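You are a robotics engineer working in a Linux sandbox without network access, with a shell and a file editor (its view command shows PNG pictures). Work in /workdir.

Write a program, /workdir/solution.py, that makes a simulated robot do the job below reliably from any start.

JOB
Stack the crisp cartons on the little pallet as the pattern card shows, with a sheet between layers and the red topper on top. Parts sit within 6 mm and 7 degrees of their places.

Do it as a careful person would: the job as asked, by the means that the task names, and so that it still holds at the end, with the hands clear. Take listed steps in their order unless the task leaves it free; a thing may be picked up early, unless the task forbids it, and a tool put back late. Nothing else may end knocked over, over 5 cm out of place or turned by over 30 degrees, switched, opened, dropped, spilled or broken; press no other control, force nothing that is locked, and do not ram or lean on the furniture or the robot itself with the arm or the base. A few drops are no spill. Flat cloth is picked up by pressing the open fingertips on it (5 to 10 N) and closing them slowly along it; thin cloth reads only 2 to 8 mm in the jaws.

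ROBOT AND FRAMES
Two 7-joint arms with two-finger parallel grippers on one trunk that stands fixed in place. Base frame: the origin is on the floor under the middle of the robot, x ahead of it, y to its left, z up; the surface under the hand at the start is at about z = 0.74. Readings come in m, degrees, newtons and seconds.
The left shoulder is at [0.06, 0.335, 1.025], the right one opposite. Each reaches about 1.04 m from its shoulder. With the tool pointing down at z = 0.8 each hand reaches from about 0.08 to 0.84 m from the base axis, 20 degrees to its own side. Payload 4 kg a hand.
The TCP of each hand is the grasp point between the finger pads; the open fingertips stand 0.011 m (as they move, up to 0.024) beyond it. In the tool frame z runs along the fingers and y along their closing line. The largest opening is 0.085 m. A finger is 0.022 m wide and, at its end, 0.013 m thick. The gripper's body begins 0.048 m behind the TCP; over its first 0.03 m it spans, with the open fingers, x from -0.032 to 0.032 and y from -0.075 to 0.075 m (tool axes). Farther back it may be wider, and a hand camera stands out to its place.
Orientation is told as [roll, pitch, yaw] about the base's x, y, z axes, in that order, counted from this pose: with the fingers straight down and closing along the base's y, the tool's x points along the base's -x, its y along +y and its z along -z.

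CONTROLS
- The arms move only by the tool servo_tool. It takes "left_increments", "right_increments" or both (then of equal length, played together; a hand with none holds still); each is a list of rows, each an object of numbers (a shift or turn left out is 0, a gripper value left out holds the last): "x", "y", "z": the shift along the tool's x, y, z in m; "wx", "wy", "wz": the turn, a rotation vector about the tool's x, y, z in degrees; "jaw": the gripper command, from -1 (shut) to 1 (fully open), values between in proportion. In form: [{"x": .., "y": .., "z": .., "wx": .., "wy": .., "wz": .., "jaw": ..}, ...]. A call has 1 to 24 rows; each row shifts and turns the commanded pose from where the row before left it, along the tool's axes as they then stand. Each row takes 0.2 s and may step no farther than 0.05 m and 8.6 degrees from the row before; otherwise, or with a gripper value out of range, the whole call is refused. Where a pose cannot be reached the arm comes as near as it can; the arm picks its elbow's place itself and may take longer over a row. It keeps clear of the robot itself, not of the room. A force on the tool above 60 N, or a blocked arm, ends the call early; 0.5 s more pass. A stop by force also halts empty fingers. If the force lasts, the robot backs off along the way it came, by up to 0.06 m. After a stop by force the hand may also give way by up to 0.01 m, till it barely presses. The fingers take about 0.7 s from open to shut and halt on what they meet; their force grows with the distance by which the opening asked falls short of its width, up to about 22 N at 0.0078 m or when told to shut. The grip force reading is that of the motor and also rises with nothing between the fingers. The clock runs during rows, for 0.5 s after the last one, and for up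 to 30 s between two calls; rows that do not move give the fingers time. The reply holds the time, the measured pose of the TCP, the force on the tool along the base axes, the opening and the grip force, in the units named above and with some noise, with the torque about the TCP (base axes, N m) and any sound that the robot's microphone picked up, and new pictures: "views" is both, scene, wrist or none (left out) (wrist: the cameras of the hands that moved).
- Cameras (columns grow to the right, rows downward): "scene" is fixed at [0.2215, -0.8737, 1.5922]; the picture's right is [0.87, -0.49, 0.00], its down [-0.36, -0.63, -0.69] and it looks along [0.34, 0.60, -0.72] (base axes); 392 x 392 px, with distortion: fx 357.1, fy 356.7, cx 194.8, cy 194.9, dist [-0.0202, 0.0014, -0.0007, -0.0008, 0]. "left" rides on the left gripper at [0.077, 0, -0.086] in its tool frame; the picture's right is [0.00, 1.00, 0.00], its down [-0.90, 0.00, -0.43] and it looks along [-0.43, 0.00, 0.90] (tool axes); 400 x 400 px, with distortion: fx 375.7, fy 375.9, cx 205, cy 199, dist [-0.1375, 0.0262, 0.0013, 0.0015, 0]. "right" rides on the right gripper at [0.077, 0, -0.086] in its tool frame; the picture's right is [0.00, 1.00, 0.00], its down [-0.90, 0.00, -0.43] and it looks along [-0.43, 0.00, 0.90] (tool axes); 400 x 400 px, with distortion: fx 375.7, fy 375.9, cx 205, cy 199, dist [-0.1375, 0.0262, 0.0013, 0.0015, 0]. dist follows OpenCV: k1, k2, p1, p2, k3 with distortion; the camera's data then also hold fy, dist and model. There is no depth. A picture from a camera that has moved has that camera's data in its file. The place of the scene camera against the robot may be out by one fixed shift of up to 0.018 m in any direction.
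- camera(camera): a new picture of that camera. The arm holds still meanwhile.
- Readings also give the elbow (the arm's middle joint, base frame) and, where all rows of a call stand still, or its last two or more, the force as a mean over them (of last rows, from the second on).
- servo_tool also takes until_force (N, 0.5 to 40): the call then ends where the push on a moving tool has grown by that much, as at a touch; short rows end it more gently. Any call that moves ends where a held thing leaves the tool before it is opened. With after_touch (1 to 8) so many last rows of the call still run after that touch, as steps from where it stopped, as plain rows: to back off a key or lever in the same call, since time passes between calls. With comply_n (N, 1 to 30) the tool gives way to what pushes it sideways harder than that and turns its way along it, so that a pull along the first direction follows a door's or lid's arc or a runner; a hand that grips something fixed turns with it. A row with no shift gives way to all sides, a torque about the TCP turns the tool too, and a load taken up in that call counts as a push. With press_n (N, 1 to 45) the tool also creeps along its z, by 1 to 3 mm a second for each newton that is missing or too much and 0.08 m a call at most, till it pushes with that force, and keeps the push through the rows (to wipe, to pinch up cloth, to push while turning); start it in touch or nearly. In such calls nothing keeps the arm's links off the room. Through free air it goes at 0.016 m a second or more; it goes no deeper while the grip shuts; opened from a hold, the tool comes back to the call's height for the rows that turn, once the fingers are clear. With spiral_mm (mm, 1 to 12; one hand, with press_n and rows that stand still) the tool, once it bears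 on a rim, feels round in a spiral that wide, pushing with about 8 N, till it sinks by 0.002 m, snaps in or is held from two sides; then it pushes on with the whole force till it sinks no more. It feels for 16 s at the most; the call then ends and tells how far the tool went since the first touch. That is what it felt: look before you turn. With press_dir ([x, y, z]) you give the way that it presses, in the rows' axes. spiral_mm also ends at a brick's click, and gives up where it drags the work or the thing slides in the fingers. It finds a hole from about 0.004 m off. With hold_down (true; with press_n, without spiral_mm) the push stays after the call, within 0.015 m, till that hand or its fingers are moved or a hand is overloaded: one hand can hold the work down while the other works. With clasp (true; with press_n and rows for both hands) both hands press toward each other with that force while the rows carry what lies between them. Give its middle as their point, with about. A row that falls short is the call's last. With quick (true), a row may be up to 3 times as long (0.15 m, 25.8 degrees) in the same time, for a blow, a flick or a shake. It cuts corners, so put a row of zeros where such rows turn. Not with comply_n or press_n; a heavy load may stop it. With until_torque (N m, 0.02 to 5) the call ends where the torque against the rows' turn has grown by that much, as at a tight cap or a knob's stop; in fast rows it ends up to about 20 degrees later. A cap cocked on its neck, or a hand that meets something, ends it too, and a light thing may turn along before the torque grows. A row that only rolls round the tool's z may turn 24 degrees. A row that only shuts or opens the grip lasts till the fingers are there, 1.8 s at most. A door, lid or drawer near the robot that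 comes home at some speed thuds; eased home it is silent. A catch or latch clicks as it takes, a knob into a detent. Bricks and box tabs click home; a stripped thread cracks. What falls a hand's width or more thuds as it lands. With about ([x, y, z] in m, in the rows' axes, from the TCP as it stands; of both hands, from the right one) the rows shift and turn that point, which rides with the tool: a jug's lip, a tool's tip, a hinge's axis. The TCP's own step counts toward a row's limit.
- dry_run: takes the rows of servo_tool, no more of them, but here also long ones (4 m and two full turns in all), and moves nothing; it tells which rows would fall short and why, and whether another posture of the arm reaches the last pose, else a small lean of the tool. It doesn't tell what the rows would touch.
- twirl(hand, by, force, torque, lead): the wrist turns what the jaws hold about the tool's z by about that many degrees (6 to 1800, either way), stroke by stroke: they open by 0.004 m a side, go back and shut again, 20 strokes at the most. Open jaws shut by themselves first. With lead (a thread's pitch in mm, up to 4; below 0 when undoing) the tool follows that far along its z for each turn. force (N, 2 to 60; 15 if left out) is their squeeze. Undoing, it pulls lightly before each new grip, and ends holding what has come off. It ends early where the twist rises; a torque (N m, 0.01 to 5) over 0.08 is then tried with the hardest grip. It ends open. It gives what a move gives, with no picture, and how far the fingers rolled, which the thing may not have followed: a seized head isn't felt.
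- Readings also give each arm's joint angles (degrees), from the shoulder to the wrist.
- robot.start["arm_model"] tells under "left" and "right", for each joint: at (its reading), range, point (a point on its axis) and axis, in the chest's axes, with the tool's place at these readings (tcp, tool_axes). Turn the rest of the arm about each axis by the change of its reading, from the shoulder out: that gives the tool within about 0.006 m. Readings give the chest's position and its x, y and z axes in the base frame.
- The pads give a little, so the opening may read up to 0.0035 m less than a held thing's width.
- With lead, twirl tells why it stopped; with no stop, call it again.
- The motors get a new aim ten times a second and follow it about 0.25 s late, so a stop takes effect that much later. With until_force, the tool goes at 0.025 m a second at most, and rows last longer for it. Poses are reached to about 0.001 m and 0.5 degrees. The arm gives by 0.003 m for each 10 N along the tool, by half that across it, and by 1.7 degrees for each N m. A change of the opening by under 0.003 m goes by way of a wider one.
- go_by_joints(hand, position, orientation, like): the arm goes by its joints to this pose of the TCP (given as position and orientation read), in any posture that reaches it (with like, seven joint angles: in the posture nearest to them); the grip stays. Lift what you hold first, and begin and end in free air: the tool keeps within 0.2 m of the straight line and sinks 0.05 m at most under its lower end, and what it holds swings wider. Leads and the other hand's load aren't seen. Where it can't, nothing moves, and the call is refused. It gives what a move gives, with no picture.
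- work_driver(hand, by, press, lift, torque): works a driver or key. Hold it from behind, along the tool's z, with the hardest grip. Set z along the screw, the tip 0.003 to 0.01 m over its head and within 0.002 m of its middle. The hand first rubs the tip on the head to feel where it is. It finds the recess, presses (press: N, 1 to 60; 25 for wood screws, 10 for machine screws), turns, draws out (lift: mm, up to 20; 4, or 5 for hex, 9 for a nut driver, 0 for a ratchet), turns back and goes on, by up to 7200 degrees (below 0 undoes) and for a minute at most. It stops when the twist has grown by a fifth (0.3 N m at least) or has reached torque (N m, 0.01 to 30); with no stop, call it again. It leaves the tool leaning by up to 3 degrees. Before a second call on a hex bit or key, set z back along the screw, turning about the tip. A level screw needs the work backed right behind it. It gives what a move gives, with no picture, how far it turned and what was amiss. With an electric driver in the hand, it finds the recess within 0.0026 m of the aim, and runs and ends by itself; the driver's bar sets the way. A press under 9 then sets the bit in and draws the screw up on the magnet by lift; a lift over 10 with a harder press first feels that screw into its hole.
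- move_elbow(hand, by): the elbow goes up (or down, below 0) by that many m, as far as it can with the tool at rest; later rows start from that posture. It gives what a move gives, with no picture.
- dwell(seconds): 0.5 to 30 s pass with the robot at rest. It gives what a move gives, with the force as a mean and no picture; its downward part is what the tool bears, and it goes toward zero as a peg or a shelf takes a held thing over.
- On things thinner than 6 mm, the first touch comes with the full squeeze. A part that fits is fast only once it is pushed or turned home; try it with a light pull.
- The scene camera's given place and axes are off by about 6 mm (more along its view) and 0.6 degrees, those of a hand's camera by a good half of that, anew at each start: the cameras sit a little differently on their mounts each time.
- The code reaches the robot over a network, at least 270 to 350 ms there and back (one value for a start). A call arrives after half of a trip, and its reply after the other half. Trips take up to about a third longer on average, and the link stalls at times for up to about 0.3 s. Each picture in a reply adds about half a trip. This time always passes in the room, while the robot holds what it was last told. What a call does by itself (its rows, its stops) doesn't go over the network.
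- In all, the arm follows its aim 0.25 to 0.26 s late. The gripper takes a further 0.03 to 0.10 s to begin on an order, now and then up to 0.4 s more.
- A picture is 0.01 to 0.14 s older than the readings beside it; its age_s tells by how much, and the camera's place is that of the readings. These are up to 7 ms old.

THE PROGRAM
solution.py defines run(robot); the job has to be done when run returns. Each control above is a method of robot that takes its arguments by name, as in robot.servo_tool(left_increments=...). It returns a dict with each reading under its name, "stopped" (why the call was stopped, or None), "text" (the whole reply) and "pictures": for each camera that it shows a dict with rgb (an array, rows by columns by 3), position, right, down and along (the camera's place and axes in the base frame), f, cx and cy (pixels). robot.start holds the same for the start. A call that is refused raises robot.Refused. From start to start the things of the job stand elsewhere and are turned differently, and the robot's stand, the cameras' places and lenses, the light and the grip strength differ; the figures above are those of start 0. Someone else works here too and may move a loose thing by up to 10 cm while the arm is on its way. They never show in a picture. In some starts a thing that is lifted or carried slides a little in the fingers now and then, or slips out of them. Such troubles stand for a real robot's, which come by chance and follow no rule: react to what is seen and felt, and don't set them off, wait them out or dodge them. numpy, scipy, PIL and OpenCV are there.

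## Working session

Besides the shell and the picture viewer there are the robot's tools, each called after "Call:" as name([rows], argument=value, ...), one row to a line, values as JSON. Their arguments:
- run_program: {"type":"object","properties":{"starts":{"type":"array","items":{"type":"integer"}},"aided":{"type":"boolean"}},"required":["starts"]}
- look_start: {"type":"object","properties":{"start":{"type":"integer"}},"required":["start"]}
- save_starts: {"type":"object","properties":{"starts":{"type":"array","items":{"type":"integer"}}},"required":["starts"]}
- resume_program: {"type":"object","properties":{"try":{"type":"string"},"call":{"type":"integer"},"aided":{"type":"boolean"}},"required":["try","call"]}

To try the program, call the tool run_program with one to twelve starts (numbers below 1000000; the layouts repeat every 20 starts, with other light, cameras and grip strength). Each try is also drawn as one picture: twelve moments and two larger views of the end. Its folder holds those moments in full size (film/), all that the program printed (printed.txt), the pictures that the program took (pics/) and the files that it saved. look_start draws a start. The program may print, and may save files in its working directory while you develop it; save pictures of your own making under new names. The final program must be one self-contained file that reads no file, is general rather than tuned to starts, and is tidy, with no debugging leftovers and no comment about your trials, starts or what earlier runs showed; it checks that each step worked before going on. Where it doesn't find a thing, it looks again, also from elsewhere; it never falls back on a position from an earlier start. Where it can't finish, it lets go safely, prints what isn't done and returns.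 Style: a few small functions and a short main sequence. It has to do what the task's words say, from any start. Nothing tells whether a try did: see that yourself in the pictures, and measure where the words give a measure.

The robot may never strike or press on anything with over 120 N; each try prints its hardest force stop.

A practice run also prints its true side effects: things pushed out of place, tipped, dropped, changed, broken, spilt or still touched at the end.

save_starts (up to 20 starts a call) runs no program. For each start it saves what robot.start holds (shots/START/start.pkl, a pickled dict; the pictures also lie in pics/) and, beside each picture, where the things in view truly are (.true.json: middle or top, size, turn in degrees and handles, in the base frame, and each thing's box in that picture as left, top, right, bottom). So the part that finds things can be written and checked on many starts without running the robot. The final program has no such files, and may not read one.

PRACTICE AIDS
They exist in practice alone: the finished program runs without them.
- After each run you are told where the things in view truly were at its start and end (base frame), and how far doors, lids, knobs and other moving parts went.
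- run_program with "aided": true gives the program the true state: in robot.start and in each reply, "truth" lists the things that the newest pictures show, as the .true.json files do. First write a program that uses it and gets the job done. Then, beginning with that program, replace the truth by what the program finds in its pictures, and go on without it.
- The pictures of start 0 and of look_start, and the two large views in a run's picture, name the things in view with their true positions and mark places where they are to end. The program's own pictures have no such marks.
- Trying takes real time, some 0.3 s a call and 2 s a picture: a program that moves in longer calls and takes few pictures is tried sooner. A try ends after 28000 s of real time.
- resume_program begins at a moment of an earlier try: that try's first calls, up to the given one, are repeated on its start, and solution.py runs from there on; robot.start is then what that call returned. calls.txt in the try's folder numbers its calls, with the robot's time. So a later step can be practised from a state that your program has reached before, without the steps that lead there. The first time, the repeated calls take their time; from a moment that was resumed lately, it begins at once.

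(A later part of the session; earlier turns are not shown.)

Call:
run_program(starts=[746,748,750,753,741,742,755,758], aided=true)

```text
start 746: the program ran to its end; ended at 875 s after 326 calls; force stops 0; side effects: dp onion on the floor; picture: runs/019_start746/film.png
truly, at the start (base frame, m): orange crisp carton middle [0.321, -0.008, 0.773], turned -87.0 degrees; orange crisp carton middle [0.436, -0.401, 0.773], turned -92.0 degrees; orange crisp carton middle [0.517, 0.167, 0.773], turned -89.0 degrees; orange crisp carton middle [0.618, -0.002, 0.773], turned -91.0 degrees; tier sheet middle [0.565, -0.23, 0.825], turned -90.0 degrees; green crisp carton middle [0.356, 0.138, 0.773], turned -91.0 degrees; green crisp carton middle [0.54, -0.022, 0.773], turned -78.0 degrees; green crisp carton middle [0.33, -0.53, 0.773], turned -77.0 degrees; green crisp carton middle [0.632, 0.145, 0.773], turned -75.0 degrees; tier sheet middle [0.625, -0.19, 0.825], turned -90.0 degrees; blue crisp carton middle [0.448, -0.032, 0.773], turned -97.0 degrees; blue crisp carton middle [0.325, -0.386, 0.773], turned -51.0 degrees; blue crisp carton middle [0.448, 0.137, 0.773], turned -89.0 degrees; blue crisp carton middle [0.422, -0.55, 0.773], turned -82.0 degrees; display topper middle [0.579, -0.516, 0.775], turned -89.0 degrees; display pallet middle [0.42, -0.21, 0.756], turned -90.0 degrees
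truly, at the end (base frame, m): orange crisp carton middle [0.474, -0.183, 0.805], turned 90.0 degrees; orange crisp carton middle [0.366, -0.238, 0.805], turned -90.0 degrees; orange crisp carton middle [0.391, -0.156, 0.805], turned 180.0 degrees; tier sheet middle [0.422, -0.212, 0.839], turned -180.0 degrees; green crisp carton middle [0.356, 0.138, 0.773], turned -91.0 degrees; green crisp carton middle [0.54, -0.022, 0.773], turned -78.0 degrees; green crisp carton middle [-0.001, -0.822, 0.025], turned 80.0 degrees; green crisp carton middle [0.632, 0.145, 0.773], turned -75.0 degrees; tier sheet middle [0.625, -0.19, 0.825], turned -90.0 degrees; blue crisp carton middle [0.448, -0.032, 0.773], turned -97.0 degrees; blue crisp carton middle [0.325, -0.386, 0.773], turned -51.0 degrees; blue crisp carton middle [0.448, 0.137, 0.773], turned -89.0 degrees; blue crisp carton middle [0.422, -0.55, 0.773], turned -82.0 degrees; display topper middle [0.579, -0.516, 0.775], turned -89.0 degrees; blue taster pack middle [0.42, 0.83, 0.756], turned 1.0 degrees
[71 201s] Looking again: the orange part isn't where it was
[244 576s]   !! test drop in row 4
[245 579s]   !! right None thud, thud [0.3656, -0.5026, 0.9148] 0.0455
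[245 579s] Looking again: the green part left the fingers
[325 840s] Not done: development cap: {'green': 1}
[326 875s] end, real 1297

start 748: the program ran to its end; ended at 1426 s after 538 calls; force stops 0; side effects: none; picture: runs/019_start748/film.png
truly, at the start (base frame, m): orange crisp carton middle [0.292, 0.025, 0.773], turned -86.0 degrees; orange crisp carton middle [0.367, -0.341, 0.773], turned -84.0 degrees; orange crisp carton middle [0.456, 0.168, 0.773], turned -98.0 degrees; orange crisp carton middle [0.543, 0.018, 0.773], turned -88.0 degrees; tier sheet middle [0.515, -0.18, 0.825], turned -90.0 degrees; green crisp carton middle [0.272, 0.211, 0.773], turned -98.0 degrees; green crisp carton middle [0.459, 0.033, 0.773], turned 98.0 degrees; green crisp carton middle [0.271, -0.472, 0.773], turned -87.0 degrees; green crisp carton middle [0.556, 0.19, 0.773], turned -107.0 degrees; tier sheet middle [0.575, -0.14, 0.825], turned -90.0 degrees; blue crisp carton middle [0.369, 0.044, 0.773], turned -95.0 degrees; blue crisp carton middle [0.271, -0.326, 0.773], turned -98.0 degrees; blue crisp carton middle [0.367, 0.197, 0.773], turned -74.0 degrees; blue crisp carton middle [0.361, -0.501, 0.773], turned -95.0 degrees; display topper middle [0.518, -0.429, 0.775], turned -88.0 degrees; display pallet middle [0.37, -0.16, 0.756], turned -90.0 degrees
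truly, at the end (base frame, m): orange crisp carton middle [0.396, -0.213, 0.805], turned 0.0 degrees; orange crisp carton middle [0.425, -0.134, 0.805], turned 90.0 degrees; orange crisp carton middle [0.314, -0.186, 0.805], turned -90.0 degrees; orange crisp carton middle [0.343, -0.105, 0.805], turned 179.0 degrees; tier sheet middle [0.37, -0.16, 0.839], turned -180.0 degrees; green crisp carton middle [0.394, -0.034, 0.772], turned -177.0 degrees; green crisp carton middle [0.422, -0.187, 0.874], turned 90.0 degrees; green crisp carton middle [0.343, -0.214, 0.874], turned 0.0 degrees; green crisp carton middle [0.314, -0.134, 0.874], turned 90.0 degrees; tier sheet middle [0.575, -0.14, 0.825], turned -90.0 degrees; blue crisp carton middle [0.369, 0.061, 0.773], turned -90.0 degrees; blue crisp carton middle [0.271, -0.326, 0.773], turned -98.0 degrees; blue crisp carton middle [0.367, 0.197, 0.773], turned -74.0 degrees; blue crisp carton middle [0.361, -0.501, 0.773], turned -95.0 degrees; display topper middle [0.518, -0.429, 0.775], turned -88.0 degrees
[300 644s]   !! test drop in row 12
[301 649s]   !! right None thud [0.3836, -0.0612, 1.0167] 0.0452
[301 649s] Looking again: the green part left the fingers
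[369 881s] Looking again: the hand doesn't reach its way
[378 897s] Looking again: the hand doesn't reach its way
[421 1010s] Looking again: the hand doesn't reach its way
[456 1094s] Looking again: no way was found to bring a green part
[483 1194s] Looking again: no way was found to bring a green part
[510 1292s] Looking again: no way was found to bring a green part
[537 1391s] Looking again: no way was found to bring a green part
[537 1391s] Not done: development cap
[538 1426s] end, real 2517

start 750: the program ran to its end; ended at 1753 s after 760 calls; force stops 0; side effects: none; picture: runs/019_start750/film.png
truly, at the start (base frame, m): orange crisp carton middle [0.313, 0.043, 0.773], turned -93.0 degrees; orange crisp carton middle [0.415, -0.355, 0.773], turned -99.0 degrees; orange crisp carton middle [0.501, 0.174, 0.773], turned -91.0 degrees; orange crisp carton middle [0.618, 0.037, 0.773], turned -115.0 degrees; tier sheet middle [0.565, -0.18, 0.825], turned -90.0 degrees; green crisp carton middle [0.334, 0.2, 0.773], turned -74.0 degrees; green crisp carton middle [0.507, 0.026, 0.773], turned -82.0 degrees; green crisp carton middle [0.312, -0.51, 0.773], turned -90.0 degrees; green crisp carton middle [0.606, 0.183, 0.773], turned 79.0 degrees; tier sheet middle [0.625, -0.14, 0.825], turned -90.0 degrees; blue crisp carton middle [0.413, 0.027, 0.773], turned -88.0 degrees; blue crisp carton middle [0.321, -0.39, 0.773], turned -91.0 degrees; blue crisp carton middle [0.419, 0.164, 0.773], turned -94.0 degrees; blue crisp carton middle [0.428, -0.508, 0.773], turned -89.0 degrees; display topper middle [0.58, -0.433, 0.775], turned -89.0 degrees; display pallet middle [0.42, -0.16, 0.756], turned -90.0 degrees
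truly, at the end (base frame, m): orange crisp carton middle [0.448, -0.214, 0.805], turned -180.0 degrees; orange crisp carton middle [0.392, -0.104, 0.805], turned 180.0 degrees; orange crisp carton middle [0.474, -0.133, 0.805], turned 90.0 degrees; orange crisp carton middle [0.365, -0.187, 0.805], turned 90.0 degrees; tier sheet middle [0.419, -0.16, 0.839], turned -180.0 degrees; green crisp carton middle [0.394, -0.214, 0.874], turned 180.0 degrees; green crisp carton middle [0.365, -0.132, 0.874], turned -90.0 degrees; green crisp carton middle [0.473, -0.186, 0.874], turned 90.0 degrees; green crisp carton middle [0.446, -0.105, 0.874], turned -180.0 degrees; blue crisp carton middle [0.474, -0.13, 0.943], turned -90.0 degrees; blue crisp carton middle [0.364, -0.187, 0.943], turned 90.0 degrees; blue crisp carton middle [0.392, -0.105, 0.943], turned 0.0 degrees; display topper middle [0.419, -0.16, 0.993], turned 90.0 degrees
[56 175s] Looking again: the orange part wasn't gripped as meant
[94 270s]   !! test drop in row 6
[95 274s] Looking again: the orange part left the fingers
[157 446s]   !! test drop in row 11
[158 451s]   !! left None thud [0.4726, -0.1323, 0.917] 0.0451
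[158 451s] Looking again: the orange part left the fingers
[491 1183s]   !! test drop in row 11
[492 1188s]   !! left None thud [0.366, -0.1317, 1.0206] 0.0453
[492 1188s] Looking again: the green part left the fingers
[759 1749s] The stack is complete.
[760 1753s] end, real 2600

start 753: the program ran to its end; ended at 1739 s after 735 calls; force stops 0; side effects: none; picture: runs/019_start753/film.png
truly, at the start (base frame, m): orange crisp carton middle [0.381, 0.098, 0.773], turned -97.0 degrees; orange crisp carton middle [0.471, -0.282, 0.773], turned -89.0 degrees; orange crisp carton middle [0.563, 0.217, 0.773], turned -94.0 degrees; orange crisp carton middle [0.629, 0.077, 0.773], turned -93.0 degrees; tier sheet middle [0.615, -0.13, 0.825], turned -90.0 degrees; green crisp carton middle [0.373, 0.256, 0.773], turned -84.0 degrees; green crisp carton middle [0.552, 0.07, 0.773], turned -89.0 degrees; green crisp carton middle [0.387, -0.392, 0.773], turned -93.0 degrees; green crisp carton middle [0.655, 0.209, 0.773], turned -93.0 degrees; tier sheet middle [0.675, -0.09, 0.825], turned -90.0 degrees; blue crisp carton middle [0.472, 0.098, 0.773], turned -82.0 degrees; blue crisp carton middle [0.374, -0.295, 0.773], turned -176.0 degrees; blue crisp carton middle [0.471, 0.253, 0.773], turned -88.0 degrees; blue crisp carton middle [0.483, -0.434, 0.773], turned -90.0 degrees; display topper middle [0.618, -0.343, 0.775], turned -88.0 degrees; display pallet middle [0.47, -0.11, 0.756], turned -90.0 degrees
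truly, at the end (base frame, m): orange crisp carton middle [0.443, -0.055, 0.805], turned 180.0 degrees; orange crisp carton middle [0.498, -0.165, 0.805], turned 1.0 degrees; orange crisp carton middle [0.416, -0.138, 0.805], turned -90.0 degrees; tier sheet middle [0.472, -0.112, 0.839], turned -180.0 degrees; green crisp carton middle [0.441, -0.165, 0.874], turned 180.0 degrees; green crisp carton middle [0.519, -0.137, 0.874], turned 90.0 degrees; green crisp carton middle [0.408, -0.084, 0.874], turned -89.0 degrees; tier sheet middle [0.469, -0.11, 0.908], turned -90.0 degrees; blue crisp carton middle [0.415, -0.138, 0.943], turned -90.0 degrees; blue crisp carton middle [0.524, -0.081, 0.943], turned -90.0 degrees; blue crisp carton middle [0.443, -0.056, 0.943], turned 0.0 degrees; blue crisp carton middle [0.497, -0.166, 0.943], turned 0.0 degrees; display topper middle [0.472, -0.108, 0.993], turned 90.0 degrees
[81 235s]   !! test drop in row 14
[82 240s]   !! right None thud [0.4456, -0.0574, 0.948] 0.0451
[82 240s] Looking again: the orange part left the fingers
[337 800s]   !! test drop in row 8
[338 804s] Looking again: the green part left the fingers
[395 964s] Looking again: the hand doesn't reach its place
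[504 1223s]   !! test drop in row 4
[505 1226s]   !! right None thud [0.5985, -0.1481, 1.0924] 0.0001
[505 1226s] Looking again: the sheet part left the fingers
[734 1734s] The stack is complete.
[735 1739s] end, real 2593

start 741: the program ran to its end; ended at 1238 s after 444 calls; force stops 0; side effects: none; picture: runs/019_start741/film.png
truly, at the start (base frame, m): orange crisp carton middle [0.287, 0.019, 0.773], turned -98.0 degrees; orange crisp carton middle [0.362, -0.361, 0.773], turned -89.0 degrees; orange crisp carton middle [0.443, 0.213, 0.773], turned -86.0 degrees; orange crisp carton middle [0.534, 0.036, 0.773], turned -87.0 degrees; tier sheet middle [0.515, -0.18, 0.825], turned -90.0 degrees; green crisp carton middle [0.275, 0.214, 0.773], turned -103.0 degrees; green crisp carton middle [0.45, 0.085, 0.773], turned -88.0 degrees; green crisp carton middle [0.291, -0.533, 0.773], turned -77.0 degrees; green crisp carton middle [0.526, 0.203, 0.773], turned -99.0 degrees; tier sheet middle [0.575, -0.14, 0.825], turned -90.0 degrees; blue crisp carton middle [0.364, 0.045, 0.773], turned -89.0 degrees; blue crisp carton middle [0.284, -0.358, 0.773], turned -101.0 degrees; blue crisp carton middle [0.366, 0.182, 0.773], turned -84.0 degrees; blue crisp carton middle [0.384, -0.534, 0.773], turned -95.0 degrees; display topper middle [0.548, -0.433, 0.775], turned -98.0 degrees; display pallet middle [0.37, -0.16, 0.756], turned -90.0 degrees
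truly, at the end (base frame, m): orange crisp carton middle [0.316, -0.185, 0.805], turned -90.0 degrees; orange crisp carton middle [0.341, -0.319, 0.773], turned -101.0 degrees; orange crisp carton middle [0.425, -0.132, 0.805], turned -90.0 degrees; orange crisp carton middle [0.343, -0.104, 0.805], turned 0.0 degrees; tier sheet middle [0.515, -0.18, 0.825], turned -90.0 degrees; green crisp carton middle [0.275, 0.214, 0.773], turned -103.0 degrees; green crisp carton middle [0.452, 0.095, 0.773], turned -86.0 degrees; green crisp carton middle [0.291, -0.533, 0.773], turned -77.0 degrees; green crisp carton middle [0.526, 0.203, 0.773], turned -99.0 degrees; tier sheet middle [0.575, -0.14, 0.825], turned -90.0 degrees; blue crisp carton middle [0.363, 0.046, 0.773], turned -90.0 degrees; blue crisp carton middle [0.282, -0.314, 0.773], turned -92.0 degrees; blue crisp carton middle [0.366, 0.182, 0.773], turned -84.0 degrees; blue crisp carton middle [0.384, -0.534, 0.773], turned -95.0 degrees; display topper middle [0.548, -0.433, 0.775], turned -98.0 degrees; blue taster pack middle [0.37, 0.88, 0.756], turned 1.0 degrees
[45 158s] Looking again: the orange part isn't where it was
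[114 325s]   !! test drop in row 12
[115 330s] Looking again: the orange part left the fingers
[204 552s]   !! test drop in row 7
[205 556s]   !! right None thud [0.4451, -0.0263, 0.9483] 0.0454
[205 556s] Looking again: the orange part left the fingers
[243 663s]   !! test drop in row 4
[244 666s]   !! right None thud [0.3827, -0.314, 0.9154] 0.0453
[244 666s] Looking again: the orange part left the fingers
[355 942s] Looking again: the fingers landed on something at the orange part
[389 1036s] Looking again: the fingers landed on something at the orange part
[416 1103s] Looking again: no way was found to bring a orange part
[443 1203s] Looking again: no way was found to bring a orange part
[443 1203s] Not done: development cap
[444 1238s] end, real 1761

start 742: the program ran to its end; ended at 1703 s after 710 calls; force stops 0; side effects: none; picture: runs/019_start742/film.png
truly, at the start (base frame, m): orange crisp carton middle [0.387, 0.147, 0.773], turned -86.0 degrees; orange crisp carton middle [0.464, -0.266, 0.773], turned -99.0 degrees; orange crisp carton middle [0.558, 0.263, 0.773], turned -91.0 degrees; orange crisp carton middle [0.688, 0.111, 0.773], turned -99.0 degrees; tier sheet middle [0.615, -0.08, 0.825], turned -90.0 degrees; green crisp carton middle [0.382, 0.296, 0.773], turned -96.0 degrees; green crisp carton middle [0.597, 0.115, 0.773], turned -109.0 degrees; green crisp carton middle [0.37, -0.414, 0.773], turned -89.0 degrees; green crisp carton middle [0.664, 0.269, 0.773], turned -63.0 degrees; tier sheet middle [0.675, -0.04, 0.825], turned -90.0 degrees; blue crisp carton middle [0.473, 0.124, 0.773], turned -81.0 degrees; blue crisp carton middle [0.371, -0.253, 0.773], turned -88.0 degrees; blue crisp carton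 middle [0.464, 0.335, 0.773], turned -103.0 degrees; blue crisp carton middle [0.475, -0.419, 0.773], turned -80.0 degrees; display topper middle [0.642, -0.31, 0.775], turned -62.0 degrees; display pallet middle [0.47, -0.06, 0.756], turned -90.0 degrees
truly, at the end (base frame, m): orange crisp carton middle [0.443, -0.006, 0.805], turned -180.0 degrees; orange crisp carton middle [0.415, -0.088, 0.805], turned -90.0 degrees; orange crisp carton middle [0.496, -0.115, 0.805], turned 0.0 degrees; tier sheet middle [0.47, -0.062, 0.839], turned 180.0 degrees; green crisp carton middle [0.442, -0.116, 0.874], turned 0.0 degrees; green crisp carton middle [0.525, -0.088, 0.874], turned 90.0 degrees; green crisp carton middle [0.415, -0.033, 0.874], turned -90.0 degrees; tier sheet middle [0.473, -0.061, 0.908], turned 0.0 degrees; blue crisp carton middle [0.525, -0.033, 0.943], turned -90.0 degrees; blue crisp carton middle [0.444, -0.005, 0.943], turned 180.0 degrees; blue crisp carton middle [0.415, -0.088, 0.943], turned 90.0 degrees; blue crisp carton middle [0.498, -0.115, 0.943], turned 0.0 degrees; display topper middle [0.471, -0.06, 0.993], turned 90.0 degrees
[104 283s]   !! test drop in row 7
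[105 287s]   !! right None thud [0.4258, -0.1122, 0.9478] 0.0449
[105 287s] Looking again: the orange part left the fingers
[258 652s]   !! test drop in row 5
[259 656s]   !! right None thud [0.598, -0.0979, 1.0905] 0.0002
[259 656s] Looking again: the sheet part left the fingers
[366 929s]   !! test drop in row 12
[367 934s]   !! left None thud [0.487, -0.0725, 1.0198] 0.0448
[367 934s] Looking again: the green part left the fingers
[709 1698s] The stack is complete.
[710 1703s] end, real 2545

start 755: the program ran to its end; ended at 1558 s after 690 calls; force stops 0; side effects: none; picture: runs/019_start755/film.png
truly, at the start (base frame, m): orange crisp carton middle [0.286, 0.046, 0.773], turned -101.0 degrees; orange crisp carton middle [0.353, -0.337, 0.773], turned -91.0 degrees; orange crisp carton middle [0.454, 0.16, 0.773], turned -98.0 degrees; orange crisp carton middle [0.545, 0.027, 0.773], turned -116.0 degrees; tier sheet middle [0.515, -0.18, 0.825], turned -90.0 degrees; green crisp carton middle [0.271, 0.191, 0.773], turned -96.0 degrees; green crisp carton middle [0.454, 0.017, 0.773], turned -92.0 degrees; green crisp carton middle [0.273, -0.483, 0.773], turned -55.0 degrees; green crisp carton middle [0.562, 0.184, 0.773], turned -93.0 degrees; tier sheet middle [0.575, -0.14, 0.825], turned -90.0 degrees; blue crisp carton middle [0.38, 0.016, 0.773], turned -92.0 degrees; blue crisp carton middle [0.271, -0.334, 0.773], turned 83.0 degrees; blue crisp carton middle [0.373, 0.167, 0.773], turned -96.0 degrees; blue crisp carton middle [0.373, -0.47, 0.773], turned -96.0 degrees; display topper middle [0.52, -0.42, 0.775], turned -88.0 degrees; display pallet middle [0.37, -0.16, 0.756], turned -90.0 degrees
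truly, at the end (base frame, m): orange crisp carton middle [0.424, -0.133, 0.805], turned -90.0 degrees; orange crisp carton middle [0.343, -0.106, 0.805], turned 180.0 degrees; orange crisp carton middle [0.314, -0.187, 0.805], turned -90.0 degrees; green crisp carton middle [0.343, -0.214, 0.874], turned 179.0 degrees; green crisp carton middle [0.398, -0.105, 0.874], turned 180.0 degrees; green crisp carton middle [0.314, -0.133, 0.874], turned -90.0 degrees; tier sheet middle [0.372, -0.159, 0.908], turned 179.0 degrees; blue crisp carton middle [0.343, -0.106, 0.943], turned -180.0 degrees; blue crisp carton middle [0.424, -0.135, 0.943], turned 90.0 degrees; blue crisp carton middle [0.313, -0.187, 0.943], turned -90.0 degrees; display topper middle [0.369, -0.16, 0.993], turned 90.0 degrees; leaflet middle [0.752, -0.473, 0.873], turned -83.0 degrees
[53 172s]   !! test drop in row 10
[54 177s] Looking again: the orange part left the fingers
[309 703s]   !! test drop in row 3
[310 706s] Looking again: the green part left the fingers
[350 815s]   !! test drop in row 5
[351 819s]   !! left None thud [0.5214, 0.0889, 0.9153] 0.045
[351 819s] Looking again: the green part left the fingers
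[512 1181s] Looking again: the hand doesn't reach its way
[689 1553s] The stack is complete.
[690 1558s] end, real 2333

start 758: the program ran to its end; ended at 1558 s after 660 calls; force stops 0; side effects: none; picture: runs/019_start758/film.png
truly, at the start (base frame, m): orange crisp carton middle [0.397, 0.039, 0.773], turned -92.0 degrees; orange crisp carton middle [0.485, -0.346, 0.773], turned -94.0 degrees; orange crisp carton middle [0.556, 0.196, 0.773], turned -93.0 degrees; orange crisp carton middle [0.667, 0.032, 0.773], turned -88.0 degrees; tier sheet middle [0.615, -0.18, 0.825], turned -90.0 degrees; green crisp carton middle [0.375, 0.213, 0.773], turned -96.0 degrees; green crisp carton middle [0.57, 0.017, 0.773], turned -109.0 degrees; green crisp carton middle [0.403, -0.539, 0.773], turned -95.0 degrees; green crisp carton middle [0.629, 0.155, 0.773], turned -94.0 degrees; tier sheet middle [0.675, -0.14, 0.825], turned -90.0 degrees; blue crisp carton middle [0.475, 0.018, 0.773], turned -96.0 degrees; blue crisp carton middle [0.396, -0.326, 0.773], turned -70.0 degrees; blue crisp carton middle [0.459, 0.196, 0.773], turned -102.0 degrees; blue crisp carton middle [0.486, -0.477, 0.773], turned -90.0 degrees; display topper middle [0.62, -0.407, 0.775], turned -87.0 degrees; display pallet middle [0.47, -0.16, 0.756], turned -90.0 degrees
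truly, at the end (base frame, m): orange crisp carton middle [0.498, -0.214, 0.805], turned 0.0 degrees; orange crisp carton middle [0.416, -0.186, 0.805], turned -90.0 degrees; orange crisp carton middle [0.442, -0.105, 0.805], turned 180.0 degrees; tier sheet middle [0.468, -0.16, 0.839], turned -180.0 degrees; green crisp carton middle [0.443, -0.214, 0.874], turned -180.0 degrees; green crisp carton middle [0.415, -0.13, 0.874], turned -90.0 degrees; tier sheet middle [0.468, -0.16, 0.908], turned -180.0 degrees; blue crisp carton middle [0.525, -0.132, 0.943], turned -90.0 degrees; blue crisp carton middle [0.442, -0.104, 0.943], turned 0.0 degrees; blue crisp carton middle [0.416, -0.186, 0.943], turned 90.0 degrees; display topper middle [0.47, -0.16, 0.993], turned 90.0 degrees
[89 243s] Looking again: the hand doesn't reach its way
[124 332s]   !! test drop in row 6
[125 336s]   !! left None thud [0.6185, -0.0029, 0.9907] 0.0452
[125 336s] Looking again: the orange part left the fingers
[284 697s]   !! test drop in row 12
[285 702s] Looking again: the green part left the fingers
[466 1129s]   !! test drop in row 7
[467 1133s]   !! right None thud [0.4286, -0.2966, 1.0214] 0.0456
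[467 1133s] Looking again: the blue part left the fingers
[659 1554s] The stack is complete.
[660 1558s] end, real 2403
```

```bash
cd /workdir && ls && wc -l src/*.py && ls runs | tail -30
```

```text
an1.py
build.py
cl.py
dev.py
e1.py
e2.py
e3.py
e4.py
e5.py
e6.py
ed.py
fallen.pkl
fallen0.pkl
fit1.pkl
joints.pkl
lg.sh
mont.py
mv.py
pics
runs
shots
solution.py
src
src_011
src_013
src_015
src_017
src_019
src_old
start0
t1.py
t10.py
t11.py
t12.py
t13.py
t14.py
t15.py
t16.py
t17.py
t18.py
t19.py
t2.py
t20.py
t21.py
t22.py
t23.py
t24.py
t25.py
t26.py
t27.py
t28.py
t29.py
t3.py
t30.py
t31.py
t32.py
t33.py
t34.py
t35.py
t36.py
t37.py
t38.py
t39.py
t4.py
t5.py
t6.py
t7.py
t8.py
t9.py
tr.py
v
wrap.py
  185 src/a_geom.py
  458 src/b_vision.py
  289 src/c_motion.py
  521 src/d_job.py
 1453 total
016_start703
016_start704
016_start709
016_start711
016_start714
016_start719
017_start720
017_start721
017_start725
017_start726
017_start727
017_start728
017_start730
017_start732
018_start725
018_start726
018_start727
018_start728
018_start730
018_start733
018_start735
018_start736
019_start741
019_start742
019_start746
019_start748
019_start750
019_start753
019_start755
019_start758
```

```bash
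cd /workdir && cat src/a_geom.py src/c_motion.py
```

```text
"""Stack the crisp cartons on the pallet as the pattern card shows.

Everything is found with the hand cameras: colours give rough places, and a fit of each thing's
edges gives exact ones (and the error of the cameras' mounts). Lengths are in m, angles in degrees.
"""
import itertools
from collections import namedtuple
from contextlib import suppress
from functools import lru_cache, partial

import cv2
import numpy as np
from scipy import ndimage
from scipy.optimize import differential_evolution, linear_sum_assignment
from scipy.spatial.transform import Rotation

TABLE = 0.74
CARTON = np.array([0.1036, 0.0494, 0.066])
SHEET = np.array([0.158, 0.158, 0.003])
PALLET_HEIGHT = 0.032
RACK_HEIGHT = 0.04
TOPPER_PLATE = 0.0203
TOPPER_HEIGHT = 0.071
SKIRT = 0.0185    # how far the topper slips down over the top layer

# The pattern card: pinwheels of four, bottom to top; the middle one is mirrored.
LAYERS = (("orange", 1), ("green", -1), ("blue", 1))
COLOURS = tuple(colour for colour, _ in LAYERS)
PINWHEEL = (0.0275, 0.0548)

# Boxes (middle, size) in each thing's own frame.
SHAPES = {colour: [((0, 0, 0), CARTON)] for colour in COLOURS}
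SHAPES["sheet"] = [((0, 0, 0), SHEET)]
SHAPES["pallet"] = [((0, 0.0355 * i, 0), (0.170, 0.028, 0)) for i in range(-2, 3)]
SHAPES["rack"] = [((0, y, RACK_HEIGHT / 2), (0.16, 0.006, RACK_HEIGHT)) for y in (-0.035, -0.025, 0.025, 0.035)]
SHAPES["topper"] = [((0, 0, TOPPER_PLATE / 2), (0.172, 0.172, TOPPER_PLATE)),
                    ((0, 0, (TOPPER_HEIGHT + TOPPER_PLATE) / 2),
                     (0.140, 0.014, TOPPER_HEIGHT - TOPPER_PLATE))]

FINGERS_DOWN = np.diag([-1.0, 1.0, -1.0, 1.0])


# ---------------------------------------------------------------- geometry

def frame(x=0.0, y=0.0, z=0.0, roll=0.0, pitch=0.0, yaw=0.0):
    matrix = np.eye(4)
    matrix[:3, :3] = Rotation.from_euler("xyz", [roll, pitch, yaw], degrees=True).as_matrix()
    matrix[:3, 3] = x, y, z
    return matrix


def angles(matrix):
    return Rotation.from_matrix(matrix[:3, :3]).as_euler("xyz", degrees=True)


def inv(matrix):
    return np.linalg.inv(matrix)


def apply(matrix, points):
    return np.asarray(points) @ matrix[:3, :3].T + matrix[:3, 3]


def nudged(matrix, twist):
    """The frame after a shift and a turn (radians) along its own axes."""
    step = frame(*twist[:3])
    step[:3, :3] = Rotation.from_rotvec(twist[3:]).as_matrix()
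    return matrix @ step


def shifted(matrix, x=0.0, y=0.0, z=0.0):
    return frame(x, y, z) @ matrix


def backed(tool, way):
    return tool @ frame(z=-way)


def boxes_at(pose, shape):
    """Boxes as (frame, half size)."""
    boxes = []
    for middle, size in shape:
        at = pose.copy()
        at[:3, 3] = apply(pose, middle)
        boxes.append((at, np.array(size) / 2))
    return boxes


def box_edges(shape, spacing):
    """Short pieces of all edges of these boxes: middles, spans and the ways their faces look."""
    middles, spans, faces = [], [], []
    for middle, size in shape:
        for axis in np.flatnonzero(size):
            count = int(np.ceil(size[axis] / spacing))
            steps = [np.unique([-side / 2, side / 2]) for side in size]
            steps[axis] = ((np.arange(count) + 0.5) / count - 0.5) * size[axis]
            for point in itertools.product(*steps):
                middles.append(np.add(middle, point))
                spans.append(np.eye(3)[axis] * size[axis] / count)
                faces.append(np.where(np.less(point, 0), -1, 1) * (np.arange(3) != axis))
    return np.array(middles), np.array(spans), np.array(faces)


def box_faces(size, spacing):
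    """Patches of a box's faces: their middles, and their outward normals times their areas."""
    middles, areas = [], []
    for axis, side in itertools.product(range(3), (-1, 1)):
        counts = np.where(np.arange(3) == axis, 1, np.ceil(np.divide(size, spacing)))
        steps = [((np.arange(count) + 0.5) / count - 0.5) * length for count, length in zip(counts, size)]
        steps[axis] = [side * size[axis] / 2]
        middles += itertools.product(*steps)
        areas += [side * np.eye(3)[axis] * np.prod(size / counts) / size[axis]] * int(counts.prod())
    return np.array(middles), np.array(areas)


def distance(points, boxes):
    """Distance of each point from the nearest box, below zero inside."""
    nearest = np.full(np.shape(points)[:-1], 1.0)
    for at, half in boxes:
        out = np.abs((points - at[:3, 3]) @ at[:3, :3]) - half
        gap = np.linalg.norm(np.maximum(out, 0), axis=-1) + np.minimum(out.max(-1), 0)
        nearest = np.minimum(nearest, gap)
    return nearest


def hidden(eye, points, boxes, grow):
    """Which points lie behind one of the boxes, seen from the eye."""
    result = np.zeros(len(points), bool)
    rays = points - eye
    end = 1 - 4 * max(grow, 0) / np.linalg.norm(rays, axis=1)
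    for at, half in boxes:
        start = ((eye - at[:3, 3]) @ at[:3, :3])[:, None]
        rate = at[:3, :3].T @ rays.T + 1e-12
        reach = np.maximum(half + grow, 0)[:, None]
        one, other = (-reach - start) / rate, (reach - start) / rate
        enter, leave = np.minimum(one, other).max(0), np.maximum(one, other).min(0)
        result |= (enter < leave) & (enter < end) & (leave > 0)
    return result


def fingertip(opening):
    """How far the fingertips stand beyond the TCP."""
    return np.sqrt(0.0575 ** 2 - (opening / 2 - 0.0055) ** 2) - 0.033


def finger_shape(opening):
    tip, shape = fingertip(opening), []
    for side in (-1, 1):
        shape += [((0, side * (opening / 2 + 0.0065), tip - 0.019), (0.022, 0.013, 0.038)),
                  ((0, side * (opening / 2 + 0.018), tip - 0.067), (0.038, 0.032, 0.054))]
    return shape


def hand_shape(opening):
    return finger_shape(opening) + [
        ((0, 0, -0.095), (0.076, 0.130, 0.070)),        # gripper body
        ((0, 0, -0.240), (0.096, 0.096, 0.240)),        # wrist
        ((0.072, 0, -0.096), (0.064, 0.036, 0.048)),    # camera
        ((0.060, 0, -0.152), (0.040, 0.096, 0.036)),    # housing above the camera
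        ((-0.048, 0, -0.100), (0.024, 0.030, 0.040))]   # plug


EDGES = {kind: box_edges(shape, 0.012) for kind, shape in SHAPES.items()}


class Thing:
    def __init__(self, kind, pose):
        self.kind, self.pose = kind, pose
        self.shape = SHAPES[kind]
        self.tried = []    # the grips that have been tried on it

    @property
    def place(self):
        return self.pose[:3, 3]

    def boxes(self):
        return boxes_at(self.pose, self.shape)

    def edges(self):
        return apply(self.pose, EDGES[self.kind][0])


def boxes_of(things, but=None):
    return [box for thing in things if thing is not but for box in thing.boxes()]



# ---------------------------------------------------------------- moving

WRIST = 0.31              # from the TCP back to the middle of the wrist
UPPER_ARM, FOREARM = 0.4208, 0.3143
REACH = (0.255, 0.730)    # of the wrist from the shoulder
MARGIN = 0.025            # kept round everything on the way
SAG = 0.03                # kept under a load besides
HOVER = 0.06              # over a grip, for a last look
OPEN = 0.085
POSTURE = (-40, 19, -5, 77, 2, 84, 66)    # the joints of a parked arm


class Mishap(Exception):
    """A step didn't work; the job may go on after another look."""


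@lru_cache(maxsize=None)
def hand_points(opening):
    return box_edges(hand_shape(opening), 0.008)[0]


def headroom(points, things):
    """How far these points have to rise to pass over the things and over any stray carton."""
    floor = np.full(len(points), TABLE + CARTON[2])
    for at, half in boxes_of(things):
        top = at[2, 3] + np.abs(at[2, :3]) @ half
        if top > floor.min() + 0.002:
            over = distance(points * (1, 1, 0) + (0, 0, at[2, 3]), [(at, half)]) < MARGIN
            floor[over] = np.maximum(floor[over], top)
    return np.max(floor + MARGIN - points[:, 2])


def rows_through(tools):
    """Rows for servo_tool that lead from the first of these poses straight through the others."""
    rows = []
    for last, tool in zip(tools, tools[1:]):
        step = inv(last) @ tool
        turn = Rotation.from_matrix(step[:3, :3]).as_rotvec(degrees=True)
        count = int(max(np.linalg.norm(step[:3, 3]) / 0.04, np.linalg.norm(turn) / 8.4)) + 1
        for i in range(count):
            shift = Rotation.from_rotvec(-turn * i / count, degrees=True).apply(step[:3, 3])
            rows.append(dict(zip(("x", "y", "z", "wx", "wy", "wz"), (np.r_[shift, turn] / count).tolist())))
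    return rows


class Arm:
    def __init__(self, robot, side):
        self.robot, self.side, self.reading = robot, side, robot.start
        self.sign = 1 if side == "left" else -1
        self.shoulder = np.array([0.06, 0.335 * self.sign, 1.025])
        self.home = frame(0.42, 0.60 * self.sign, 1.08, yaw=150 * self.sign) @ FINGERS_DOWN
        self.camera = Camera()
        self.asked = OPEN   # the opening last asked for
        self.load = None    # the thing in the fingers
        self.grip = None    # the tool's pose in that thing's frame
        self.taken = None   # the hand's picture of the thing as it was gripped, and its pose then

    @property
    def tool(self):
        position, orientation = (self.reading[f"{self.side}_{name}"] for name in ("position", "orientation"))
        return frame(*position, *orientation) @ FINGERS_DOWN

    @property
    def opening(self):
        return self.reading[f"{self.side}_grip_width"]

    @property
    def holds(self):
        return self.opening > self.asked + 0.0014

    def bearing(self, tool):
        """The wrist's place from the shoulder, and how far the last joint is wound up (0 to 360)."""
        wrist = apply(tool, (0, 0, -WRIST)) - self.shoulder
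        heading = np.degrees(np.arctan2(wrist[1], wrist[0]))
        return wrist, (self.sign * (angles(tool @ FINGERS_DOWN)[2] - heading) + 20) % 360 - 20, heading

    def wrist_joints(self, tool):
        """How far the wrist is bent and rolled at this pose, with the elbow up."""
        wrist = apply(tool, (0, 0, -WRIST)) - self.shoulder
        span = np.linalg.norm(wrist)
        ahead = wrist / span
        down = (ahead * ahead[2] - (0, 0, 1)) / np.hypot(*ahead[:2])
        angle = np.arccos((FOREARM ** 2 + span ** 2 - UPPER_ARM ** 2) / (2 * FOREARM * span))
        x, y, z = (np.cos(angle) * ahead + np.sin(angle) * down) @ tool[:3, :3]
        return np.degrees([np.arctan2(np.hypot(x, y), z), abs(np.arctan2(y, x))])

    def strain(self, tool):
        """0 for a pose that is easy to work at, more near the arm's limits, infinite beyond them."""
        tilt = np.degrees(np.arccos(np.clip(-tool[2, 2], -1, 1)))
        if tilt > 75 or tool[0, 2] < -0.45:
            return np.inf
        wrist, wind, _ = self.bearing(tool)
        low, high = np.linalg.norm(wrist), np.linalg.norm(wrist + (0, 0, CARTON[2] + MARGIN + SAG))
        at_other_arm = wrist[0] < 0 or np.hypot(wrist[0], wrist[1] + 2 * self.shoulder[1]) < 0.2
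        if low < REACH[0] or max(low, high) > REACH[1] or abs(wind - 180) > 145 or at_other_arm:
            return np.inf
        bend, roll = self.wrist_joints(tool)
        if bend > 106 or roll > 150:
            return np.inf
        stretch = max(0, high - 0.67) + max(0, 0.29 - np.hypot(*wrist[:2]))
        return stretch / 0.04 + (roll / 155) ** 6 + (tilt / 24) ** 2

    def outline(self, tool):
        """Points on the hand, and on the load as low as it may come by sliding."""
        points = apply(tool, hand_points(round(self.opening, 3)))
        if self.load:
            points = np.vstack([points, apply(shifted(tool @ inv(self.grip), z=-SAG), EDGES[self.load.kind][0])])
        return points

    def route(self, goal, things):
        """Poses that swing round the shoulder to the goal, just high enough to clear everything."""
        ends = []
        for tool in (self.tool, goal):
            x, y, _ = tool[:3, 3] - self.shoulder
            _, wind, heading = self.bearing(tool)
            ends.append(np.r_[np.hypot(x, y), np.arctan2(y, x), tool[2, 3],
                              angles(tool @ FINGERS_DOWN)[:2], heading + self.sign * wind])
        count = int(max(np.linalg.norm((goal - self.tool)[:3, 3]) / 0.028,
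                        np.linalg.norm((ends[1] - ends[0])[3:]) / 8)) + 2
        line, done = np.linspace(*ends, count), np.linspace(0, 1, count)[:, None]
        haste = max(1, abs(ends[1][5] - ends[0][5]) / 90)    # a long turn is made with the fingers down
        line[:, 3:5] = sum(end[3:5] * np.maximum(1 - haste * way, 0) for end, way in zip(ends, (done, 1 - done)))
        tools = [frame(*self.shoulder[:2] + radius * np.array([np.cos(swing), np.sin(swing)]), *rest)
                 @ FINGERS_DOWN for radius, swing, *rest in line]
        heights = [tool[2, 3] + max(0, headroom(self.outline(tool), things)) for tool in tools]
        apart = np.abs(np.arange(count) - np.arange(count)[:, None])
        for tool, height in zip(tools, (heights - 0.025 * np.maximum(apart - 1, 0)).max(1)):
            tool[2, 3] = height
        return tools

    def play(self, rows, **options):
        """Runs the rows; gives why they were stopped, if they were."""
        for first in range(0, len(rows), 24):
            self.reading = self.robot.servo_tool(**{f"{self.side}_increments": rows[first:first + 24]}, **options)
            if self.load:
                self.load.pose = self.tool @ inv(self.grip)
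                if not self.holds:
                    lost, self.load = self.load, None
                    lost.pose = frame(z=-1)
                    raise Mishap(f"the {lost.kind} part left the fingers")
            if self.reading["stopped"]:
                return self.reading["stopped"]
        return None

    def move(self, *tools):
        for first in range(0, len(tools), 22):
            leg = tools[first:first + 22]
            if self.play(rows_through([self.tool, *leg])):
                raise Mishap("the hand met something on its way")
            if np.linalg.norm((leg[-1] - self.tool)[:3, 3]) > 0.03:
                raise Mishap("the hand doesn't reach its way")

    def settle(self, *tools):
        for _ in range(4):
            self.move(*tools)
            tools, error = tools[-1:], inv(tools[-1]) @ self.tool
            if np.linalg.norm(error[:3, 3]) < 0.0007 and np.abs(angles(error)).max() < 0.5:
                return
        if np.linalg.norm(error[:3, 3]) > 0.003:
            raise Mishap("the hand doesn't reach its place")

    def feel(self, tool, force):
        """Goes slowly to this pose or to a touch; gives the distance that a touch has left."""
        for legs in range(int(np.linalg.norm((tool - self.tool)[:3, 3]) / 0.04) + 1, 0, -1):
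            goal = shifted(tool, *(self.tool - tool)[:3, 3] * (legs - 1) / legs)
            if self.play(rows_through([self.tool, goal]), until_force=force):
                return np.linalg.norm((tool - self.tool)[:3, 3])
        return 0

    def unwind(self):
        """Goes home by the joints, high over the bench, if the arm is in an unusual posture."""
        if np.abs(np.subtract(self.reading[f"{self.side}_joint angles"], POSTURE)).max() > 60:
            with suppress(Mishap, self.robot.Refused):
                self.move(shifted(self.tool, z=max(0, 1.12 - self.tool[2, 3])))
                self.reading = self.robot.go_by_joints(
                    hand=self.side, position=(self.home[:3, 3] + (0, 0, 0.04)).tolist(),
                    orientation=angles(self.home @ FINGERS_DOWN).tolist(), like=list(POSTURE))

    def set_fingers(self, opening):
        self.asked = opening
        if abs(opening - self.opening) > 0.001:
            self.play([{"jaw": 2 * opening / OPEN - 1}, {"x": 0}])

    def look(self):
        self.play([{"x": 0}] * 2, views="wrist")
        return View(self.reading["pictures"][self.side], self.camera, self.tool, self.opening)


# ---------------------------------------------------------------- planning

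DEPTH = 0.010      # of the TCP under the top of what it grips
RELEASE = 0.010    # how much wider than a thing the fingers open to let it go
PLAYS = (0.005, 0.008, 0.012, 0.017, 0.025, 0.05)    # how much wider they may come to grip it
SHIFTS = (0, 0.014, 0.028, 0.040, 0.055, 0.072)      # of a grip from the middle of a thing

# The tool's pose in the thing's frame, and the angle by which the fingers may come askew.
Grip = namedtuple("Grip", "cost pose width slant")
Plan = namedtuple("Plan", "cost arm thing grip opening place act", defaults=(None, None))


@lru_cache(maxsize=None)
def grips(kind, plain):
    """The ways to grip such a thing; plain ones come from its top, near its middle."""
    middle, size = SHAPES[kind][-1]
    shifts, leans = (SHIFTS[:2], (0, 25)) if plain else (SHIFTS, (0, 25, 45))
    slants = (0, 20, 40) if kind == "sheet" and not plain else (0,)
    choices = [np.union1d(values, np.negative(values)) for values in (shifts, leans, slants)]
    found = []
    for turn in Rotation.create_group("O").as_matrix().round():
        side = frame(*middle)
        side[:3, :3] = turn
        length, width, height = np.abs(size @ turn)
        if width < 0.07 and (turn[2, 2] > 0 or kind == "sheet" or not plain):
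            found += [Grip(abs(shift) / 0.02 + abs(slant) / 8,
                           side @ frame(x=shift, z=height / 2 - DEPTH, pitch=lean) @ FINGERS_DOWN, width, slant)
                      for shift, lean, slant in itertools.product(*choices) if abs(shift) < length / 2 - 0.005]
    return found


def grip_tool(thing, grip):
    return thing.pose @ grip.pose @ frame(roll=grip.slant) if grip.slant else thing.pose @ grip.pose


def around(point, things):
    return [thing for thing in things if np.linalg.norm((thing.place - point)[:2]) < 0.26]


def hand_room(tool, opening, things):
    """The least distance of the hand from the things and the table."""
    near, points = around(apply(tool, (0, 0, -0.08)), things), apply(tool, hand_points(round(opening, 3)))
    edges = np.vstack([np.zeros((1, 3))] + [thing.edges() for thing in near])
    return min(points[:, 2].min() - TABLE, distance(points, boxes_of(near)).min(),
               distance(edges, boxes_at(tool, hand_shape(opening))).min())


def thing_room(thing, place, things):
    """The least distance of the thing, at this place, from what stands beside it."""
    edges = Thing(thing.kind, place).edges()
    floor = edges[:, 2].min() + SKIRT * (thing.kind == "topper") + 0.005
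    beside = [other for other in around(place[:3, 3], things) if other.edges()[:, 2].max() > floor]
    return distance(edges, boxes_of(beside, but=thing)).min()


def place_room(plan, grip, things):
    """The least room round the hand and the thing when it is set down."""
    others = [other for other in things if other is not plan.thing]
    return min(hand_room(plan.place @ grip, plan.grip.width + RELEASE, others),
               thing_room(plan.thing, plan.place, others) + 0.002)


def tightness(room):
    return np.inf if room < 0.0013 else max(0, 0.008 - room) / 0.003


def pickups(arms, thing, choices, things, plays=PLAYS):
    """Those of these grips that an arm reaches and has room for, as plans without a place."""
    found = []
    for grip in choices:
        tool = grip_tool(thing, grip)
        strains = {arm: arm.strain(tool) for arm in arms}
        if min(strains.values()) < np.inf:
            openings = [min(OPEN, grip.width + play) for play in plays]
            rooms = [min(hand_room(tool, opening, things), 0.012) for opening in openings]
            cost = grip.cost + tightness(max(rooms)) + 3 * sum(tried is grip for tried in thing.tried)
            found += [Plan(cost + strain, arm, thing, grip, openings[np.argmax(rooms)])
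                      for arm, strain in strains.items() if cost + strain < np.inf]
    return found


def best_plan(picks, places, things, act):
    """The cheapest way to go on from one of these pickups to one of these places."""
    options = [pick._replace(cost=pick.cost + pick.arm.strain(place @ pick.grip.pose), place=place, act=act)
               for pick in picks for place in places]
    best, least = None, np.inf
    for plan in sorted(options, key=lambda plan: plan.cost):
        if plan.cost < least:
            cost = plan.cost + tightness(place_room(plan, plan.grip.pose, things))
            if cost < least:
                best, least = plan._replace(cost=cost), cost
    return best


def least_strain(arms, thing, place):
    """A rough cost of bringing the thing to this place, by reach alone."""
    straight = [grip.pose for grip in grips(thing.kind, True) if grip.cost == 0 and grip.pose[2, 2] < -0.99]
    return min(6, *(sum(min(arm.strain(pose @ grip) for grip in straight) for pose in (thing.pose, place))
                    for arm in arms))
```

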